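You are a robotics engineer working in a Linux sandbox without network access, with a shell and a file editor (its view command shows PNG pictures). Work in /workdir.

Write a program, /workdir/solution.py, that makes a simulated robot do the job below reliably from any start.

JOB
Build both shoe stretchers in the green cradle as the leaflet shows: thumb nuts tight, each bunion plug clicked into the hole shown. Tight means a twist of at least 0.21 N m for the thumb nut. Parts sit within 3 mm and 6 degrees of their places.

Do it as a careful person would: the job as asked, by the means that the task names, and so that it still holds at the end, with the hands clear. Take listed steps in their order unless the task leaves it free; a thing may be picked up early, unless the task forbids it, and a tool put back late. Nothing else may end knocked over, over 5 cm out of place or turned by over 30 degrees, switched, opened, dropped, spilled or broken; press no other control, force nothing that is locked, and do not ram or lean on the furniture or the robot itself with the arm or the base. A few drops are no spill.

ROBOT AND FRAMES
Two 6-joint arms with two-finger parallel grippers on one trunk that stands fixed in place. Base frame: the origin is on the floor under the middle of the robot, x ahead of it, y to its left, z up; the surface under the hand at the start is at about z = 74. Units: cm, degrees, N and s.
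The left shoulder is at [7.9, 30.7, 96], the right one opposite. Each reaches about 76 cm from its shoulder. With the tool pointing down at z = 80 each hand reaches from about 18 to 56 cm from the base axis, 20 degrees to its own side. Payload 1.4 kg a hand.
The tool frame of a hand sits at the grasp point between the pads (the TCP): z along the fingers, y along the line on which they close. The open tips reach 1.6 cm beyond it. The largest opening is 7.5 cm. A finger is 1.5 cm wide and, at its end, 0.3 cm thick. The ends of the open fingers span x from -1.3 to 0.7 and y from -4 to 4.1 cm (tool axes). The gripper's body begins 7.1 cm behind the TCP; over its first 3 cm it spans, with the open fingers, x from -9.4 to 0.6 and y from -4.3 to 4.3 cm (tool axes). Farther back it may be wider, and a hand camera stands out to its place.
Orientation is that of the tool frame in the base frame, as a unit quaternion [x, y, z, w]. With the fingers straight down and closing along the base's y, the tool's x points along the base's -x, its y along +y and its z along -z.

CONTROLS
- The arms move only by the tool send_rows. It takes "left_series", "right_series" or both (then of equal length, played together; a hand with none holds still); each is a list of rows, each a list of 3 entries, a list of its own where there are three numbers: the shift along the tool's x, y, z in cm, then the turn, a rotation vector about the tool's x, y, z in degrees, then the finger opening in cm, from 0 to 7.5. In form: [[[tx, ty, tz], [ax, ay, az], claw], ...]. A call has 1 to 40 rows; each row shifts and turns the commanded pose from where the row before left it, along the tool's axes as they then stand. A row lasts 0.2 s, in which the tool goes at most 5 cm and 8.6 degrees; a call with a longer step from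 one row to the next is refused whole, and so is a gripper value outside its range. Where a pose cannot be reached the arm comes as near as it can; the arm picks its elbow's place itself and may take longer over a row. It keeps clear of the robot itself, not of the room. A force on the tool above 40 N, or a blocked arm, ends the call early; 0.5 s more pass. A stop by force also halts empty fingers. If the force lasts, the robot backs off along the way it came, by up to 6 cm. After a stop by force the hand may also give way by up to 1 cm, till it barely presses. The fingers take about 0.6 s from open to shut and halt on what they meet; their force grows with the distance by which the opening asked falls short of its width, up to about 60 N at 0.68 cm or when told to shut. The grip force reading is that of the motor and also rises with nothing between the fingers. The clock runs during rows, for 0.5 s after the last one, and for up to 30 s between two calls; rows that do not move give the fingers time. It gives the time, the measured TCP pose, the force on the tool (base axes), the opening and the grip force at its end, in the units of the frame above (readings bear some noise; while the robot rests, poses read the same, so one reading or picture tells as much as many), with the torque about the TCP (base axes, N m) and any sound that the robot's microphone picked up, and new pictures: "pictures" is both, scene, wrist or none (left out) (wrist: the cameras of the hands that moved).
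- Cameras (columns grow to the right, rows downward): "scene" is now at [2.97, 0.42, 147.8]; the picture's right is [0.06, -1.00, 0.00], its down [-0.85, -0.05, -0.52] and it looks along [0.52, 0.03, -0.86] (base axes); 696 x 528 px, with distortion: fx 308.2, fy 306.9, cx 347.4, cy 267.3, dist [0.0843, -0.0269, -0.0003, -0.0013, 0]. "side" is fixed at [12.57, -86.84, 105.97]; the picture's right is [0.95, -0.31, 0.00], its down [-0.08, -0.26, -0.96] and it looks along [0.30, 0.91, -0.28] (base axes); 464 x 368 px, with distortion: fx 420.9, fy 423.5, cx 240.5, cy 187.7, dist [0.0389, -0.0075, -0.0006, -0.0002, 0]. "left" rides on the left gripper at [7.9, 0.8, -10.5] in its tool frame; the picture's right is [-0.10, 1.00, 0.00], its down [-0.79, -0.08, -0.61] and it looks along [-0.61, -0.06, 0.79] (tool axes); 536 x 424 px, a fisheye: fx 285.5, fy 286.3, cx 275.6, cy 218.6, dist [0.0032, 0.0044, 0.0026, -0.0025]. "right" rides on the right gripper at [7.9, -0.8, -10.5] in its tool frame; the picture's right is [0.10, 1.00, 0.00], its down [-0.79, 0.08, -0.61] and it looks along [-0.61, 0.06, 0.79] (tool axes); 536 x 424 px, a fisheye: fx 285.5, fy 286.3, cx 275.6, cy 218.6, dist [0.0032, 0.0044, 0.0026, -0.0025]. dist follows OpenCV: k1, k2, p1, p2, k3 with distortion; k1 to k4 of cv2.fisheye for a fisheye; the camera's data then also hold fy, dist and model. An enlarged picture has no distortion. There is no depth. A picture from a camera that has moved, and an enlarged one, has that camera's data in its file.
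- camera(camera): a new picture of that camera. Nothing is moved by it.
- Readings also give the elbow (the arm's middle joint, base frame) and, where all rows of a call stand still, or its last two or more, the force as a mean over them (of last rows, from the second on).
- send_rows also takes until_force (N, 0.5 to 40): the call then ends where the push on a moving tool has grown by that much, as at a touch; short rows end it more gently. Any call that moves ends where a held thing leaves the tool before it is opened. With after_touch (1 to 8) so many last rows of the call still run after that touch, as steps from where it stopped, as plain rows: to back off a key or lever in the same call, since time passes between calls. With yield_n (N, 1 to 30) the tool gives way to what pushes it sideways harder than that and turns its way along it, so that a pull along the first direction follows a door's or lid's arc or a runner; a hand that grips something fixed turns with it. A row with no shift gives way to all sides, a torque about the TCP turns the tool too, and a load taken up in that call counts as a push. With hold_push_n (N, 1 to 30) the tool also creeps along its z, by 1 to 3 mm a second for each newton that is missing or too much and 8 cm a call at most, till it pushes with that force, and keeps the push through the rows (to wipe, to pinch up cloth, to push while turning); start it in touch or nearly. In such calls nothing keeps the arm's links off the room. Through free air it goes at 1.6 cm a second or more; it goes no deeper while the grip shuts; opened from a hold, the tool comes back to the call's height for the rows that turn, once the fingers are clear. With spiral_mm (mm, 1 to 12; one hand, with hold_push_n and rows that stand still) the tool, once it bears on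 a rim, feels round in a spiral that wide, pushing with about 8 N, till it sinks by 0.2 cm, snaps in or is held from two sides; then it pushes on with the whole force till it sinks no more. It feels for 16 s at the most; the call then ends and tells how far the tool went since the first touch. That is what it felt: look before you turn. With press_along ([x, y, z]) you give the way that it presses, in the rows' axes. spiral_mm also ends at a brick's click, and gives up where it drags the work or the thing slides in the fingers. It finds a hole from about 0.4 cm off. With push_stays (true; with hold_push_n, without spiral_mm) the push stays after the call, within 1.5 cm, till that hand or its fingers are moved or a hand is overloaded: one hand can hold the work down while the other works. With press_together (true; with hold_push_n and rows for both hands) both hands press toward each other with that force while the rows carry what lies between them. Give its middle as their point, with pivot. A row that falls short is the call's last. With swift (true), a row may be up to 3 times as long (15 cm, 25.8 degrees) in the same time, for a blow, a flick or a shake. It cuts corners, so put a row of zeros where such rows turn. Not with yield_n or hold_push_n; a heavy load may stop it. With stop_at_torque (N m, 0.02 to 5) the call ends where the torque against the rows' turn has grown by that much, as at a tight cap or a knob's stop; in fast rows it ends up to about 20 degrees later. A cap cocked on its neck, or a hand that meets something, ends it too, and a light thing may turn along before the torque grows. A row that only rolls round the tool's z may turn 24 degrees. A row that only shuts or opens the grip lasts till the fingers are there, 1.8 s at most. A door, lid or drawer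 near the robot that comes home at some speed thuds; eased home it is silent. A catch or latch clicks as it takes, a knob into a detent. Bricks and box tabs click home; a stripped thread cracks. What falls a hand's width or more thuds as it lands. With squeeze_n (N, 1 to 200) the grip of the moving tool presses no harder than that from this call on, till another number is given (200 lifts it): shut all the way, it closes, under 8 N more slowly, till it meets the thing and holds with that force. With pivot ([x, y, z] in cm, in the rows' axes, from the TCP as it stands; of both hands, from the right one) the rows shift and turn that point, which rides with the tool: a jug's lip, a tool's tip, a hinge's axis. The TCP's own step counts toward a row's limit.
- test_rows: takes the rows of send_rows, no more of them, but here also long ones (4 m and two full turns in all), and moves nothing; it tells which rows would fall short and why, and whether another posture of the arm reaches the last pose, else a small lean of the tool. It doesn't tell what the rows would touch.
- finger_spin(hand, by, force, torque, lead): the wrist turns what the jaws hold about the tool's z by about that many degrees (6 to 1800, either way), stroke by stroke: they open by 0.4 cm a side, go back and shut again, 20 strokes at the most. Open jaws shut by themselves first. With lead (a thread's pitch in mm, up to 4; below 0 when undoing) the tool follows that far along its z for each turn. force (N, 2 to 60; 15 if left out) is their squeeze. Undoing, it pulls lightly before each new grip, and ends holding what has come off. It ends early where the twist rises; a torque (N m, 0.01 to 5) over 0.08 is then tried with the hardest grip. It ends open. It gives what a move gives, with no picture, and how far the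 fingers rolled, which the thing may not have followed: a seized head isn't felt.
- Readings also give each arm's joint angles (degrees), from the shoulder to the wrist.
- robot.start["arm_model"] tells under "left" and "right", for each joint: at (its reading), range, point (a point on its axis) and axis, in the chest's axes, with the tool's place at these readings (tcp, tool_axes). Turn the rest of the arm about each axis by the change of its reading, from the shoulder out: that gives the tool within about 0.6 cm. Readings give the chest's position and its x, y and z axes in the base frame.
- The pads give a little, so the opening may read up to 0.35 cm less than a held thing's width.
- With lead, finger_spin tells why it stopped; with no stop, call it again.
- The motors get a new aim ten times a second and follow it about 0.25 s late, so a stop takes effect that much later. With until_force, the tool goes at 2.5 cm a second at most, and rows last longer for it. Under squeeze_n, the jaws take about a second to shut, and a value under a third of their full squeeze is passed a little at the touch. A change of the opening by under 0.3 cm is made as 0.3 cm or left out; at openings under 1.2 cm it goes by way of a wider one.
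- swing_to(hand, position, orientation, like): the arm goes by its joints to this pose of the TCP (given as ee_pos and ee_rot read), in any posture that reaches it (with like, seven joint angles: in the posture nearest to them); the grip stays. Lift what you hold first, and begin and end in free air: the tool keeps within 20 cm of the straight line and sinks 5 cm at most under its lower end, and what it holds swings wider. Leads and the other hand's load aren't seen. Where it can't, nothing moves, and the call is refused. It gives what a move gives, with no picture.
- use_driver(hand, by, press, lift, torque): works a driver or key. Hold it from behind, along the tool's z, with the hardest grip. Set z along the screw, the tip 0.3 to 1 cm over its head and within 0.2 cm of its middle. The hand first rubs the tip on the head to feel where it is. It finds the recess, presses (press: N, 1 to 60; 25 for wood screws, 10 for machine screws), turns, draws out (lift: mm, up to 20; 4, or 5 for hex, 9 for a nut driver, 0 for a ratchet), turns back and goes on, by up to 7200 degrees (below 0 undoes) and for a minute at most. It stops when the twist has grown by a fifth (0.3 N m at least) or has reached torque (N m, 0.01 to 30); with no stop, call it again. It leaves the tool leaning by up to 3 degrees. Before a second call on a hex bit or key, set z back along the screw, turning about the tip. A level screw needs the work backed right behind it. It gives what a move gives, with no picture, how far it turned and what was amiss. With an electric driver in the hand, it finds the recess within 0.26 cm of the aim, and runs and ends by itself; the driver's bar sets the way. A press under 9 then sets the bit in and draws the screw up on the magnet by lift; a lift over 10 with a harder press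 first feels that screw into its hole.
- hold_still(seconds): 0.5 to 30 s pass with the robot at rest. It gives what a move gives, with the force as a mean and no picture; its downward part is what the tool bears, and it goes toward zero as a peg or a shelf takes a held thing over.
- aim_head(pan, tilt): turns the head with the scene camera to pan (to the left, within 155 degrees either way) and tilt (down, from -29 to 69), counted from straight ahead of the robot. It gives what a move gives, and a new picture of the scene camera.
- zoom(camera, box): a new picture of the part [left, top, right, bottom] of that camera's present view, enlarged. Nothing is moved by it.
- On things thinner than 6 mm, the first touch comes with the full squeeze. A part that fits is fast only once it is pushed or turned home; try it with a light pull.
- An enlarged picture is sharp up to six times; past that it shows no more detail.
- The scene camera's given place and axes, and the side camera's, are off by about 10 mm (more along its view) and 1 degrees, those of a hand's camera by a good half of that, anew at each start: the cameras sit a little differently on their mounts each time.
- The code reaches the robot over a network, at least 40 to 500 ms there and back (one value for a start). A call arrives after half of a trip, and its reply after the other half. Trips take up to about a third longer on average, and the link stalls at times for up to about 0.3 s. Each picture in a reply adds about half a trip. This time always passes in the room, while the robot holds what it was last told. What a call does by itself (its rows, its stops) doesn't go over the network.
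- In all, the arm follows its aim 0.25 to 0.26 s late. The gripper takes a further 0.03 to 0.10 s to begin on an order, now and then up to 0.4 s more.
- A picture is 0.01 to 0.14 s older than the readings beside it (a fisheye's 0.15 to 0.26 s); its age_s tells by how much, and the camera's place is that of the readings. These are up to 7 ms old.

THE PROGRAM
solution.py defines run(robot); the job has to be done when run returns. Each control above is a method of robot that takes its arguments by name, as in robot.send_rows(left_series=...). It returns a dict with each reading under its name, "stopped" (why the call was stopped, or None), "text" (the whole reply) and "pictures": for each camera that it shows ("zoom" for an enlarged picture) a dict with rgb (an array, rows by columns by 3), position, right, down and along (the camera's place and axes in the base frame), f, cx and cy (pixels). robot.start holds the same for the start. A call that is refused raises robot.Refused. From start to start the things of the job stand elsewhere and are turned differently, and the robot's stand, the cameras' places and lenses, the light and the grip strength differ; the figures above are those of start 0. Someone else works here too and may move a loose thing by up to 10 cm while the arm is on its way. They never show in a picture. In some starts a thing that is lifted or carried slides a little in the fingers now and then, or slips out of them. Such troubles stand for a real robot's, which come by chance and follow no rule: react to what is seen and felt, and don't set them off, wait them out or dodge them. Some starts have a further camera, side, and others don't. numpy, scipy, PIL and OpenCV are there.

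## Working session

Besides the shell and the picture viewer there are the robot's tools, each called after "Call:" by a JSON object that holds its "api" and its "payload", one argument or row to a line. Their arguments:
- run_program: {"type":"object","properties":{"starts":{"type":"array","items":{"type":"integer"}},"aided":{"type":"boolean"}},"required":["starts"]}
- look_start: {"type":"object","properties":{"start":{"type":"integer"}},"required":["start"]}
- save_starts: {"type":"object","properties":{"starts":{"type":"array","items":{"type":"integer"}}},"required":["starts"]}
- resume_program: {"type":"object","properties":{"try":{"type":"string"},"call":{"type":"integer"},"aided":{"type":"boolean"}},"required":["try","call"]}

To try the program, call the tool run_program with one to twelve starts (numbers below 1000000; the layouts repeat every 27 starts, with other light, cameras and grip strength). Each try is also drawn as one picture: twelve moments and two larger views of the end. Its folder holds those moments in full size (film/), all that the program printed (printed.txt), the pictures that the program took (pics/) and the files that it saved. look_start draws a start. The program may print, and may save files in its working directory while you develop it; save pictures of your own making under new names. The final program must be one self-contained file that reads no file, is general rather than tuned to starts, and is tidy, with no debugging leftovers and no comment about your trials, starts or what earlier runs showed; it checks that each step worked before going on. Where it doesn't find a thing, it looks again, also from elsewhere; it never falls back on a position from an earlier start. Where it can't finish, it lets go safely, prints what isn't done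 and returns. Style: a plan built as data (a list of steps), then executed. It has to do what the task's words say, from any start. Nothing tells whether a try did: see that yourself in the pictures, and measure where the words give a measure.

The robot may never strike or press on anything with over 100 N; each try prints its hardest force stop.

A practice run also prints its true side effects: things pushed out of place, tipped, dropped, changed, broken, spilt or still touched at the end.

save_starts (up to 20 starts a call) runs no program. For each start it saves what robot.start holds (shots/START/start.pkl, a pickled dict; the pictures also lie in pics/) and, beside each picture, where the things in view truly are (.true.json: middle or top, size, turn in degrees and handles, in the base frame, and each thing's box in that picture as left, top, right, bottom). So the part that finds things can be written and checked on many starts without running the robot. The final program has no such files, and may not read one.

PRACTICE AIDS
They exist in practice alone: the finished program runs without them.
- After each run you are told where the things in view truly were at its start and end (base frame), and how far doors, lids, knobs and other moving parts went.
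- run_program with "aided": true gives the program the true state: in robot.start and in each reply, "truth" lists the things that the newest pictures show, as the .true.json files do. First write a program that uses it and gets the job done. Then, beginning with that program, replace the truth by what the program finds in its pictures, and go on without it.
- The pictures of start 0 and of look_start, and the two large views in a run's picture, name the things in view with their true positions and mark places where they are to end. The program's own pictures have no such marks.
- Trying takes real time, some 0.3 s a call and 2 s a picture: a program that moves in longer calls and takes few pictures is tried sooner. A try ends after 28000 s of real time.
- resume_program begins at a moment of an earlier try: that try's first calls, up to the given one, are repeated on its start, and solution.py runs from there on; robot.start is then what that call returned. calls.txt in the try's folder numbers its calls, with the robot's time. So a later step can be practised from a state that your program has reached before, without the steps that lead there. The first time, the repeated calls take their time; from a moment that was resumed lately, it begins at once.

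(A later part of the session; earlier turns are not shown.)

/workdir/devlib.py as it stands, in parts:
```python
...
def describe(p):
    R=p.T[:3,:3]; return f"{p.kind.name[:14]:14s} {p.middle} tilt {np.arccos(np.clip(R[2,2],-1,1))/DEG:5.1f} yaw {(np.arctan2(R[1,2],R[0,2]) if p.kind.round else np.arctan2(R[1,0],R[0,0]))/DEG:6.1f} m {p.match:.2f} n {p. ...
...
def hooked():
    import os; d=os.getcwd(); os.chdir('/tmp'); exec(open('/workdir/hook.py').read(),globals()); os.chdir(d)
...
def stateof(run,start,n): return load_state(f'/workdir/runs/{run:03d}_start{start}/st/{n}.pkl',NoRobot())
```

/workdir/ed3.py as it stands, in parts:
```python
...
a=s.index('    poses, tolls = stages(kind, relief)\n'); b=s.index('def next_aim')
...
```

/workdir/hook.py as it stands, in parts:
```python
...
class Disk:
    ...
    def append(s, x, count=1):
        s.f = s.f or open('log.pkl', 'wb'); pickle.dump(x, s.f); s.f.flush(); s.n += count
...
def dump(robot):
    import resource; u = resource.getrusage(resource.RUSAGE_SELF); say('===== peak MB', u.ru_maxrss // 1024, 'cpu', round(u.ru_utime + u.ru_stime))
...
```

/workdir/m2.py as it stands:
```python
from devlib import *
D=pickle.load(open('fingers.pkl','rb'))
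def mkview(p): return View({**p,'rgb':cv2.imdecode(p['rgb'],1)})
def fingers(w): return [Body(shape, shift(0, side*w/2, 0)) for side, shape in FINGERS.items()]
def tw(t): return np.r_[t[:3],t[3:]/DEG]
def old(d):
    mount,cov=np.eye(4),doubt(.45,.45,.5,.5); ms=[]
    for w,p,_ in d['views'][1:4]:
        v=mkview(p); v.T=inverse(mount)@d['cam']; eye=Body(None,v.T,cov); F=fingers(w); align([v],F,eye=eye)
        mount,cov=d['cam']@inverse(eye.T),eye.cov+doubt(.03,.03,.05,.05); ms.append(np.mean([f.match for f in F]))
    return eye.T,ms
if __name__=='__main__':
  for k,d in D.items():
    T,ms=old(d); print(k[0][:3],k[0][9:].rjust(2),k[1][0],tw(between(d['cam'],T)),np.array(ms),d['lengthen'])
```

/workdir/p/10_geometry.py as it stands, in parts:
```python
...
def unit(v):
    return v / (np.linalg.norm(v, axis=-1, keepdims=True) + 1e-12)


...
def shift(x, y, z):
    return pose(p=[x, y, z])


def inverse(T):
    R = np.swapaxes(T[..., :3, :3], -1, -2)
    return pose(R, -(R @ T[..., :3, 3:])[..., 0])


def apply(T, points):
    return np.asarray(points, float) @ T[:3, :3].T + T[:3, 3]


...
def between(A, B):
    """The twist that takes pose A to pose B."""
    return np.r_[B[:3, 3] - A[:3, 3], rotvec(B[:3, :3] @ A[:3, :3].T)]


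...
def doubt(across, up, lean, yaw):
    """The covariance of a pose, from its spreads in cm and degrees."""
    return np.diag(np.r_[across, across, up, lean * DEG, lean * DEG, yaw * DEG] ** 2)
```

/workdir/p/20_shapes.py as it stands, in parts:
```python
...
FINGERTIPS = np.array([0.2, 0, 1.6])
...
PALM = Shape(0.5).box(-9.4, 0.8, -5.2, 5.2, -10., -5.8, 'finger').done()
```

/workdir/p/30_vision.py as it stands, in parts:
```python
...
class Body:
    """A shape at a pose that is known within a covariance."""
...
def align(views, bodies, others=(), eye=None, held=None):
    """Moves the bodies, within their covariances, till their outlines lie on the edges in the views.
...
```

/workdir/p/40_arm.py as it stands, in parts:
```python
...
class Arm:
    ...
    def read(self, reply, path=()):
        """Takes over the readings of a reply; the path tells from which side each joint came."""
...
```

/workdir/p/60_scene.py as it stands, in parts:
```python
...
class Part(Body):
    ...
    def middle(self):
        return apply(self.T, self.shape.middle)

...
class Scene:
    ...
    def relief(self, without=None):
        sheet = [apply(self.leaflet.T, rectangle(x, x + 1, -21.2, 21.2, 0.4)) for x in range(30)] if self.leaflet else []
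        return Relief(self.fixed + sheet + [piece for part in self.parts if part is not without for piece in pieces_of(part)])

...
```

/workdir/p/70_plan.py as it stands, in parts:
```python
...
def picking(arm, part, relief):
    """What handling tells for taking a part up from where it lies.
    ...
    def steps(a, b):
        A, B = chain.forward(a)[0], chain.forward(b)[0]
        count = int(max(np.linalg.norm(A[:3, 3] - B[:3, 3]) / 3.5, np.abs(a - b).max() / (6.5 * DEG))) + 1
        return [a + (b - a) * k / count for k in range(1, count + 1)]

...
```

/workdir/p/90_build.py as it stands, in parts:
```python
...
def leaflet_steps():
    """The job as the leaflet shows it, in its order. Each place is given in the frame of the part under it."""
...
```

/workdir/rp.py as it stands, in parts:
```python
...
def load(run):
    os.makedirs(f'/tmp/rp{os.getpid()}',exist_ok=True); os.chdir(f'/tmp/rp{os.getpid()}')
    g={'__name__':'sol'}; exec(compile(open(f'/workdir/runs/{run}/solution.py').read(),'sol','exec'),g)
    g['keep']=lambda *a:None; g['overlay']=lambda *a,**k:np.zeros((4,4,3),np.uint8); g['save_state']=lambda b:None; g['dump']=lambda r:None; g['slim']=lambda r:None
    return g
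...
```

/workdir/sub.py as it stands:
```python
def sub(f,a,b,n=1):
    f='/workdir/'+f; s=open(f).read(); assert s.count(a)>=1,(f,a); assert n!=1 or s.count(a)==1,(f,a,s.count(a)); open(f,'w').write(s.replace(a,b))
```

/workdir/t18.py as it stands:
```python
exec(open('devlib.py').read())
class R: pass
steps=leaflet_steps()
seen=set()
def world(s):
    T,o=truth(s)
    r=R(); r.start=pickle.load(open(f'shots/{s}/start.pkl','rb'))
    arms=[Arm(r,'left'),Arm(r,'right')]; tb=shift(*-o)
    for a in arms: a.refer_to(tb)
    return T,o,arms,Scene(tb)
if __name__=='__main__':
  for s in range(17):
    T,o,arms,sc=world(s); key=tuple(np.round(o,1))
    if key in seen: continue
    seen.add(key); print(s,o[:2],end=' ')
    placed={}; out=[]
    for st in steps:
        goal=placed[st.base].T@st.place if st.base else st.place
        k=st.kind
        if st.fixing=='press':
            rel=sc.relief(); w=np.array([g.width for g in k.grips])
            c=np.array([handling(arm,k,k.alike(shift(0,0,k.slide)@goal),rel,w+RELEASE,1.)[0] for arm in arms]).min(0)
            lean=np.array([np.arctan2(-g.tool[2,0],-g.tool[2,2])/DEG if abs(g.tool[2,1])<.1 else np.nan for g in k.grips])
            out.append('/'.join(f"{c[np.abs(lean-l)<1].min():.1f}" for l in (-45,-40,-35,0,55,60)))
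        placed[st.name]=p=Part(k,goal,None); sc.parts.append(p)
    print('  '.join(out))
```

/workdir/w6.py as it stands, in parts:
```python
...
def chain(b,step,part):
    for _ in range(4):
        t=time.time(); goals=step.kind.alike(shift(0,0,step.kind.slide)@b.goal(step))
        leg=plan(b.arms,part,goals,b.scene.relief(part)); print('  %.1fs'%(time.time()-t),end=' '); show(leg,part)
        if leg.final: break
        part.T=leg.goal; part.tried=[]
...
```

```bash
cd /workdir && cat > m5.py <<'EOF'
exec(open('devlib.py').read())
D=pickle.load(open('fingers.pkl','rb'))
for (key,name),d in D.items():
    f=min(glob.glob(f'runs/{key}/st/*.pkl'),key=lambda s:int(os.path.basename(s)[:-4]))
    top,memo,n=pickle.load(open(f,'rb'))
    for c,dd in memo.values():
        if c=='Arm' and dd['name'][1]==name: d['true']=inverse(dd['mount'][1])@dd['camera'][1]
pickle.dump(D,open('fingers.pkl','wb'))
EOF
python3 m5.py && cat > m4.py <<'EOF'
from m2 import *
def implied(d,T):
    s=FINGERTIPS-T[:3,3]; true=apply(inverse(d['true']),FINGERTIPS); new=apply(inverse(T),FINGERTIPS)
    return (np.linalg.norm(true)-np.linalg.norm(new))*unit(s)[2]
def fit(d,idx,n=10,palm=None):
    V=[(w,mkview(p)) for w,p,_ in [d['views'][i] for i in idx]]; cam=d['cam']; out=[]
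    def run(T,cov,spread):
        ms=[]
        for w,v in V:
            v.T=T; v.hand=[]; eye=Body(None,T,cov); F=fingers(w); align([v],F,[Body(PALM,shift(0,0,palm))],eye=eye)
            T,cov=eye.T,eye.cov+spread
            ms.append(np.mean([f.match for f in F]))
        return T,np.mean(ms)
    for k in np.linspace(-2,2,n):
        T=shift(*(k*cam[:3,2]))@cam
        T,m=run(T,doubt(.4,.4,.5,.5),doubt(.06,.06,.1,.1))
        T,m=run(T,doubt(.06,.06,.1,.1),doubt(.02,.02,.03,.03))
        out.append((m,T))
    return sorted(out,key=lambda o:-o[0])
if __name__=='__main__':
  for k,d in list(D.items())[int(sys.argv[1])::2]:
    t=time.time(); out=fit(d,(1,2,3),7,float(sys.argv[2])); m,T=out[0]
    near=[np.linalg.norm(between(T,U)[:3])<.15 for _,U in out]; other=[mm for (mm,_),x in zip(out,near) if not x]
    print(k[0][:3],k[0][9:].rjust(2),k[1][0],tw(between(d['cam'],T)),f'm {m:.2f} x{sum(near)} next {max(other,default=0):.2f} old {d["lengthen"]} implied {implied(d,T):.2f}',flush=True)
EOF
python3 m4.py 0 0.3 > /tmp/a.txt & python3 m4.py 1 0.3 > /tmp/b.txt; wait; cat /tmp/a.txt /tmp/b.txt
```

```text
039  0 l [-0.25 -0.14  0.3  -0.47 -0.18  0.19] m 0.65 x6 next 0.22 old 0.44 implied 0.11
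039 13 l [ 0.15  0.35 -0.42 -0.05 -0.31 -0.79] m 0.70 x7 next 0.00 old 0.5 implied 0.17
039 14 l [-0.52  0.32  0.39 -0.32 -0.34 -0.53] m 0.65 x6 next 0.14 old 0.17 implied 0.12
039 16 l [ 0.15  0.22 -0.13  0.02  0.26 -0.53] m 0.71 x7 next 0.00 old 0.44 implied 0.14
043  0 l [-0.25 -0.14  0.3  -0.46 -0.2   0.23] m 0.65 x6 next 0.22 old 0.45 implied 0.13
043  1 l [ 0.5   0.    0.18 -0.47 -0.18 -0.64] m 0.69 x7 next 0.00 old 0.45 implied 0.12
043 10 l [ 0.92  0.41 -0.74  0.69  0.44 -0.06] m 0.66 x5 next 0.34 old 0.49 implied 0.14
043 11 l [-0.67  0.33  0.83 -0.13  0.15  0.57] m 0.64 x6 next 0.19 old 0.14 implied 0.07
043 14 l [-0.51  0.32  0.39 -0.3  -0.36 -0.56] m 0.65 x6 next 0.20 old 0.15 implied 0.11
043 15 l [ 0.19 -0.12  0.93 -0.12  0.19 -0.39] m 0.65 x5 next 0.27 old 0.17 implied 0.09
043  2 l [-0.53 -0.26 -0.35 -0.15  0.11 -0.28] m 0.68 x6 next 0.24 old 0.44 implied 0.13
043  4 l [ 0.25 -0.02  0.11  0.56  0.55  0.13] m 0.67 x7 next 0.00 old 0.41 implied 0.09
043  5 l [-0.57  0.12  0.61 -0.01 -0.36 -0.05] m 0.62 x5 next 0.26 old 0.1 implied 0.06
043  7 l [-0.43  0.73  0.25  0.74 -0.27  0.53] m 0.64 x6 next 0.20 old 0.46 implied 0.14
043  8 l [ 0.24  0.49 -0.02  0.31  0.28  0.01] m 0.65 x6 next 0.14 old 0.43 implied 0.13
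045 10 l [ 0.93  0.41 -0.74  0.69  0.42 -0.07] m 0.66 x6 next 0.14 old 0.47 implied 0.13
045 17 l [ 0.09  0.37  0.23  0.44  0.28 -0.58] m 0.68 x7 next 0.00 old 0.44 implied 0.14
045 18 l [ 1.89 -0.05 -1.46 -0.14  0.54  0.2 ] m 0.68 x4 next 0.16 old 0.7 implied -1.11
045 19 l [-0.18  0.66  0.68  0.5  -0.07 -0.04] m 0.66 x6 next 0.20 old 0.18 implied 0.11
045 20 l [-0.34 -0.71  1.01 -0.3   0.01 -0.25] m 0.67 x6 next 0.15 old 0.17 implied 0.13
045 21 l [ 0.95  0.43 -0.09 -0.15  0.37 -0.71] m 0.64 x6 next 0.22 old 0.44 implied 0.17
045 22 l [-0.8   0.24  0.44  0.46  0.66  0.36] m 0.67 x6 next 0.21 old 0.44 implied 0.11
045 23 l [-0.52  0.3   0.42 -0.04  0.43  0.32] m 0.68 x6 next 0.24 old 0.13 implied 0.09
045 24 l [-0.21  0.23  0.5  -0.46  0.03  0.13] m 0.66 x6 next 0.18 old 0.17 implied 0.13
045 25 l [-0.17  0.01  0.41 -0.02 -0.4  -0.04] m 0.66 x6 next 0.22 old 0.14 implied 0.08
045 26 l [-0.25 -0.31  0.5   0.39  0.02  0.11] m 0.64 x6 next 0.18 old 0.1 implied 0.05
045  4 l [ 0.24 -0.02  0.11  0.56  0.56  0.12] m 0.67 x7 next 0.00 old 0.38 implied 0.06
039  0 r [-0.31 -0.45  0.74 -0.63  0.53  0.21] m 0.67 x6 next 0.15 old 0.16 implied 0.12
039 13 r [-1.09  0.14  0.73 -0.16 -0.45  0.17] m 0.68 x5 next 0.30 old 0.51 implied 0.21
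039 14 r [-0.42  0.17  0.18 -0.21 -0.21 -0.67] m 0.62 x6 next 0.24 old 0.45 implied 0.09
039 16 r [ 0.06 -0.44 -0.41 -0.75 -0.34 -0.59] m 0.68 x7 next 0.00 old 0.49 implied 0.21
043  0 r [-0.31 -0.45  0.75 -0.63  0.51  0.21] m 0.67 x6 next 0.15 old 0.47 implied 0.17
043  1 r [-0.26  0.33  1.07 -0.54 -0.26  0.06] m 0.67 x6 next 0.15 old 0.41 implied 0.14
043 10 r [-1.1   0.33  0.38  0.06 -0.3   0.29] m 0.63 x5 next 0.17 old 0.49 implied 0.14
043 11 r [ 0.65 -0.04  0.12 -0.03  0.16  0.12] m 0.72 x7 next 0.00 old 0.42 implied 0.15
043 14 r [-0.44  0.2   0.22 -0.23 -0.17 -0.5 ] m 0.64 x5 next 0.63 old 0.39 implied 0.12
043 15 r [-0.41 -0.37  1.43 -0.46 -0.28 -0.02] m 0.61 x4 next 0.27 old -0.12 implied 0.23
043  2 r [-0.91  0.18  0.36  0.17  0.08 -0.16] m 0.76 x5 next 0.28 old 0.38 implied 0.05
043  4 r [ 0.72 -0.02  0.5   0.29  0.34  0.22] m 0.68 x7 next 0.00 old 0.52 implied 0.25
043  5 r [-0.26  0.88  0.54 -0.36 -0.36 -0.13] m 0.60 x6 next 0.16 old 0.11 implied 0.06
043  7 r [ 0.26  0.02 -0.63 -0.58 -0.36  0.09] m 0.69 x6 next 0.67 old 0.44 implied 0.14
043  8 r [ 0.31  0.09  0.37  0.04  0.3  -0.4 ] m 0.69 x7 next 0.00 old 0.39 implied 0.05
045 10 r [-1.1   0.33  0.38  0.08 -0.29  0.28] m 0.63 x5 next 0.17 old 0.49 implied 0.14
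045 17 r [-0.44 -0.41  1.12  0.04  0.68 -0.61] m 0.70 x6 next 0.16 old -0.2 implied -0.13
045 18 r [-0.46  0.26  1.23 -0.33  0.74  0.81] m 0.60 x5 next 0.51 old -0.2 implied 0.01
045 19 r [-0.12  0.02 -0.79  0.19 -0.39 -0.25] m 0.61 x7 next 0.00 old 0.49 implied 0.23
045 20 r [ 0.82  0.46 -0.49 -0.36 -0.25 -0.62] m 0.71 x6 next 0.16 old 0.49 implied 0.23
045 21 r [ 0.22 -0.72 -0.24 -0.31  0.09  0.23] m 0.63 x4 next 0.58 old 0.7 implied 0.17
045 22 r [ 0.73  0.48 -0.41 -0.7  -0.07 -0.22] m 0.70 x6 next 0.16 old 0.5 implied 0.26
045 23 r [-0.1  -0.15  0.04 -0.04  0.31 -0.19] m 0.65 x7 next 0.00 old 0.47 implied 0.18
045 24 r [ 0.66  0.71  0.23  0.2  -0.39  0.03] m 0.72 x7 next 0.00 old 0.45 implied 0.16
045 25 r [-0.02 -0.47  0.36 -0.06  0.21 -0.21] m 0.66 x7 next 0.00 old 0.44 implied 0.13
045 26 r [-0.58 -0.06  0.54 -0.2   0.08 -0.22] m 0.69 x6 next 0.26 old 0.2 implied 0.15
045  4 r [ 0.71 -0.02  0.51  0.29  0.33  0.22] m 0.68 x7 next 0.00 old 0.52 implied 0.25
```

```bash
cd /workdir && cat u5.py | head -40; cat e17.py; grep -A16 "^\[1052\] =====" runs/045_start20/dev.txt | cut -c1-220; ls runs/045_start20/v | grep x
```

```text
exec(open('t18.py').read().split("if __name__")[0])
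# feasibility of picking far lying plugs / nuts
T,o,arms,sc=world(16); rel=sc.relief(); arm=arms[1]
for k,tilt in ((SMALL_PLUG,90),(SMALL_PLUG,52),(SMALL_PLUG,180),(NUT,90),(NUT,0),(LARGE_PLUG,39)):
  for x,y in ((18.8,-30.4),(19.3,-30.4),(19.3,-26),(23,-40)):
    out=[]; t0=time.time()
    for yaw in (0,45,90,135,180) if tilt%180 else (0,):
        R_=turn(yaw*DEG*Z)@turn(tilt*DEG*Y); z=(0 if x<17.8 else TABLE)+k.height(R_)
        P=Part(k,pose(R_,np.array([x,y,0])-(R_@k.anchor)*(1,1,0)+z*Z),None)
        out.append(picking(arm,P,rel)[0].min())
    print(k.name[:5],tilt,(x,y),'d',round(np.hypot(x+55.5-7.9,y+19.5+30.7),1),np.array(out).round(0),round(time.time()-t0,1))
def run(robot): logged(robot, resume, '/workdir/runs/039_start16/st/938.pkl', 13)
[1052] ===== small bunion plug in the right cedar toe half clock 1932.2
[1055]   look l corr [ 0.02 -0.07 -0.04 -0.02 -0.03 -0.08] b 0.78/262 
[1061]   look r corr [ 0.04  0.01 -0.    0.02  0.02 -0.05] b 0.70/402 
[1062] examined small bunion p [ 16.24 -15.42   0.81] tilt  90.0 yaw  -41.4 m 0.67 n 82
[1062] pick small bunion p [ 16.24 -15.42   0.81] tilt  90.0 yaw  -41.4 m 0.67 n 82 left STAGE [-7.57 22.75  1.01] price 59.6 lean 52 25 mid [0.  0.  0.5] aside -0.85
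[1065] NOTE TROUBLE Trouble found no free way for the left hand | route < travel < pick < bring < do < attempt
[1072] ===== small bunion plug in the right cedar toe half clock 1972.4
[1075]   look l corr [ 0.02 -0.13  0.01 -0.05 -0.11 -0.14] b 0.79/260 
[1081]   look r corr [ 0.04 -0.07  0.02 -0.08 -0.   -0.06] b 0.72/375 
[1082] examined small bunion p [ 16.12 -15.35   0.8 ] tilt  90.1 yaw  -41.3 m 0.68 n 83
[1082] pick small bunion p [ 16.12 -15.35   0.8 ] tilt  90.1 yaw  -41.3 m 0.68 n 83 left STAGE [-7.65 31.76  0.72] price 58.1 lean 55 45 mid [0.  0.  0.5] aside -0.85
[1085] NOTE TROUBLE Trouble found no free way for the left hand | route < travel < pick < bring < do < attempt
[1092] ===== small bunion plug in the right cedar toe half clock 2012.6
[1095]   look l corr [ 0.01 -0.02 -0.02 -0.02 -0.04  0.  ] b 0.78/258 
[1101]   look r corr [ 0.03 -0.02 -0.03 -0.03  0.03 -0.01] b 0.70/401 
[1102] examined small bunion p [ 16.13 -15.36   0.81] tilt  90.0 yaw  -41.5 m 0.68 n 84
[1102] pick small bunion p [ 16.13 -15.36   0.81] tilt  90.0 yaw  -41.5 m 0.68 n 84 left STAGE [-10.65  31.76   0.72] price 59.6 lean 55 45 mid [0.  0.  0.8] aside -0.85
0462x.jpg
0600x.jpg
0633x.jpg
0664x.jpg
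0789x.jpg
0815x.jpg
0857x.jpg
0889x.jpg
0917x.jpg
0957x.jpg
0987x.jpg
1062x.jpg
1082x.jpg
1102x.jpg
1122x.jpg
1142x.jpg
1162x.jpg
1182x.jpg
1202x.jpg
```

```bash
cd /workdir && PYTHONPATH=. python3 -c "
from sub import sub
sub('p/40_arm.py','shift(-0.02, side * width / 2, -0.13)','shift(0.08, side * width / 2, -0.13)')
"; ls runs | grep -E "^0(3[4-9]|4)" | tr '\n' ' '; cat > f1.py <<'EOF'
exec(open('devlib.py').read()); hooked()
def first_state(s):
    for run in (45,43,39,38,34):
        fs=glob.glob(f'runs/{run:03d}_start{s}/st/*.pkl')
        if fs: return stateof(run,s,min(int(os.path.basename(f)[:-4]) for f in fs))
def homes():
    H={}
    for s in leaflet_steps(): H[s.name]=H[s.base]@s.place if s.base else s.place
    return H
if __name__=='__main__':
  for s in range(int(sys.argv[1]),27,2):
    try: b=first_state(s)
    except Exception as e: print(s,'ERR',e); continue
    if b is None: print(s,'none'); continue
    sc=b.scene; H=homes(); steps=leaflet_steps()
    far=[p for p in sc.parts if p.kind.round and min(np.hypot(*(p.anchor-a.chain.points[0])[:2]) for a in b.arms)>58]
    rows={p:[] for p in far}; moved=set()
    for upto in (0,2,4,6,8):
        for st in steps[:upto]:
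            if st.name in moved: continue
            c=[p for p in sc.parts if p.kind is st.kind and not p.seated]
            if c: p=min(c,key=lambda p:abs(p.middle[1]-H[st.name][1,3])); p.T=p.home=H[st.name]
            moved.add(st.name)
        for p in far: rows[p].append(min(picking(a,p,sc.relief(p))[0].min() for a in b.arms))
    for p in far: print(s,describe(p)[:62],'d',round(min(np.hypot(*(p.anchor-a.chain.points[0])[:2]) for a in b.arms),1),np.round(rows[p]),flush=True)
EOF
python3 f1.py 0 > /tmp/a.txt 2>&1 & python3 f1.py 1 > /tmp/b.txt 2>&1; wait; cat /tmp/a.txt /tmp/b.txt | sort -n
```

```text
034_start12 034_start9 035_start0 036_start12 036_start16 037_start12 038_start12 039_start0 039_start13 039_start14 039_start16 040_start16 041_start16 042_start9 043_start0 043_start1 043_start10 043_start11 043_start14 043_start15 043_start2 043_start3 043_start4 043_start5 043_start7 043_start8 044_start14 045_start10 045_start17 045_start18 045_start19 045_start20 045_start21 045_start22 045_start23 045_start24 045_start25 045_start26 045_start4 0 small bunion p [19.96 22.8  -0.05] tilt  52.0 yaw  179.4 m 0.0 d 63.6 [5. 5. 3. 3. 3.]
1 large bunion p [ 14.18 -43.42   1.1 ] tilt   0.1 yaw  -76.9 m  d 58.7 [1. 1. 1. 1. 1.]
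1 small bunion p [10.86 43.89  0.03] tilt  45.3 yaw -148.4 m 0.0 d 60.3 [12. 12. 12. 12. 12.]
1 small bunion p [17.87 20.89  0.8 ] tilt  90.0 yaw  177.0 m 0.0 d 62.1 [4. 4. 3. 3. 3.]
2 large bunion p [ 17.69 -34.73   1.1 ] tilt   0.2 yaw  -20.9 m  d 62.1 [4. 4. 4. 3. 3.]
4 thumb nut      [ 18.95 -27.96   0.15] tilt  13.7 yaw   -9.9 m  d 67.6 [20. 20. 20. 13. 13.]
6 none
7 small bunion p [ 17.14 -19.38   0.8 ] tilt  89.9 yaw  173.7 m  d 67.5 [15.  6.  6.  6.  6.]
7 small bunion p [16.73 33.28  0.82] tilt  52.0 yaw -144.9 m 0.0 d 67.5 [28. 26.  6.  6.  6.]
7 thumb nut      [ 19.   -36.92   0.32] tilt  41.7 yaw   -2.6 m  d 66.8 [13. 13. 13. 10. 10.]
8 small bunion p [14.25 40.13  0.82] tilt  52.0 yaw -172.0 m 0.0 d 61.4 [3. 3. 3. 3. 3.]
10 small bunion p [ 17.72 -43.12   0.82] tilt  52.0 yaw  150.9 m  d 62.9 [6. 6. 6. 3. 3.]
10 small bunion p [13.54 38.67  0.8 ] tilt  90.0 yaw -179.8 m 0.0 d 59.3 [6. 6. 4. 4. 4.]
11 small bunion p [ 17.17 -22.08   0.8 ] tilt  90.0 yaw -105.2 m  d 66.7 [15. 15. 15. 14. 14.]
12 large bunion p [ 11.71 -42.75   0.87] tilt  42.4 yaw  -75.2 m  d 61.8 [8. 8. 8. 8. 8.]
13 large bunion p [ 13.52 -40.39   0.96] tilt  38.9 yaw   77.7 m  d 59.1 [12. 12. 12. 12. 12.]
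13 small bunion p [ 15.58 -45.03  -0.06] tilt  52.1 yaw  151.1 m  d 60.4 [9. 9. 9. 9. 9.]
13 thumb nut      [18.91 24.84  0.34] tilt  52.2 yaw   -0.1 m 0.0 d 65.4 [10. 10.  4.  4.  4.]
14 small bunion p [ 25.33 -27.39  -0.07] tilt  90.0 yaw -139.7 m  d 68.0 [16. 16. 16. 16. 16.]
14 small bunion p [10.4  43.51  0.8 ] tilt  90.1 yaw   86.2 m 0.0 d 59.9 [12. 12. 10. 10. 10.]
16 large bunion p [ 12.84 -43.97   0.3 ] tilt   0.1 yaw  119.7 m  d 62.0 [4. 4. 4. 4. 4.]
16 small bunion p [ 18.93 -30.38  -0.05] tilt  52.0 yaw -176.2 m  d 70.0 [inf inf inf 43. 43.]
17 small bunion p [ 19.58 -42.19  -0.07] tilt  90.0 yaw   79.9 m  d 67.2 [13. 13. 13. 13. 13.]
17 small bunion p [13.29 40.95  0.82] tilt  52.0 yaw -153.6 m 0.0 d 64.2 [6. 6. 6. 6. 6.]
17 small bunion p [15.02 20.42  0.82] tilt  52.0 yaw -154.4 m 0.0 d 62.3 [7. 2. 2. 2. 2.]
18 large bunion p [ 17.91 -39.31   0.96] tilt   0.2 yaw  -35.0 m  d 61.1 [2. 2. 2. 2. 2.]
20 large bunion p [14.83 38.95  1.15] tilt  89.9 yaw  163.3 m 0.0 d 68.8 [20. 20. 18. 18. 18.]
20 small bunion p [ 16.28 -15.48   0.8 ] tilt  90.0 yaw  150.1 m  d 70.1 [30. 30. 30. 39. 39.]
22 large bunion p [11.75 43.26  0.96] tilt  39.1 yaw  136.7 m 0.0 d 65.5 [18. 18. 16. 16. 16.]
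22 small bunion p [ 4.41 45.85 -0.07] tilt  90.0 yaw -174.0 m 0.0 d 60.7 [6. 6. 6. 6. 6.]
24 large bunion p [ 16.14 -39.55   1.15] tilt  90.0 yaw -153.1 m  d 63.5 [3. 3. 3. 3. 3.]
24 small bunion p [ 17.36 -31.97   0.8 ] tilt  90.0 yaw  -88.2 m  d 67.2 [19. 19. 19.  9.  9.]
26 small bunion p [ 17.61 -20.58   0.8 ] tilt  90.1 yaw  -38.9 m  d 58.5 [2. 3. 3. 4. 4.]
```

```bash
cd /workdir && ls p && wc -l p/* && cat mk && cat full.py && ls runs | tail -30
```

```text
10_geometry.py
20_shapes.py
30_vision.py
40_arm.py
50_kinds.py
60_scene.py
70_plan.py
80_job.py
90_build.py
    90 p/10_geometry.py
   180 p/20_shapes.py
   219 p/30_vision.py
   319 p/40_arm.py
   112 p/50_kinds.py
   353 p/60_scene.py
   239 p/70_plan.py
   168 p/80_job.py
   387 p/90_build.py
  2067 total
#!/bin/bash
cd /workdir; cat p/[0-9]*.py hook.py $1 > solution.py && python3 -m pyflakes solution.py 2>/dev/null | grep -v -E "redefinition|imported but" | head; python3 -c "compile(open('solution.py').read(),'s','exec')"
def run(robot): logged(robot, final_run)
039_start14
039_start16
040_start16
041_start16
042_start9
043_start0
043_start1
043_start10
043_start11
043_start14
043_start15
043_start2
043_start3
043_start4
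043_start5
043_start7
043_start8
044_start14
045_start10
045_start17
045_start18
045_start19
045_start20
045_start21
045_start22
045_start23
045_start24
045_start25
045_start26
045_start4
```

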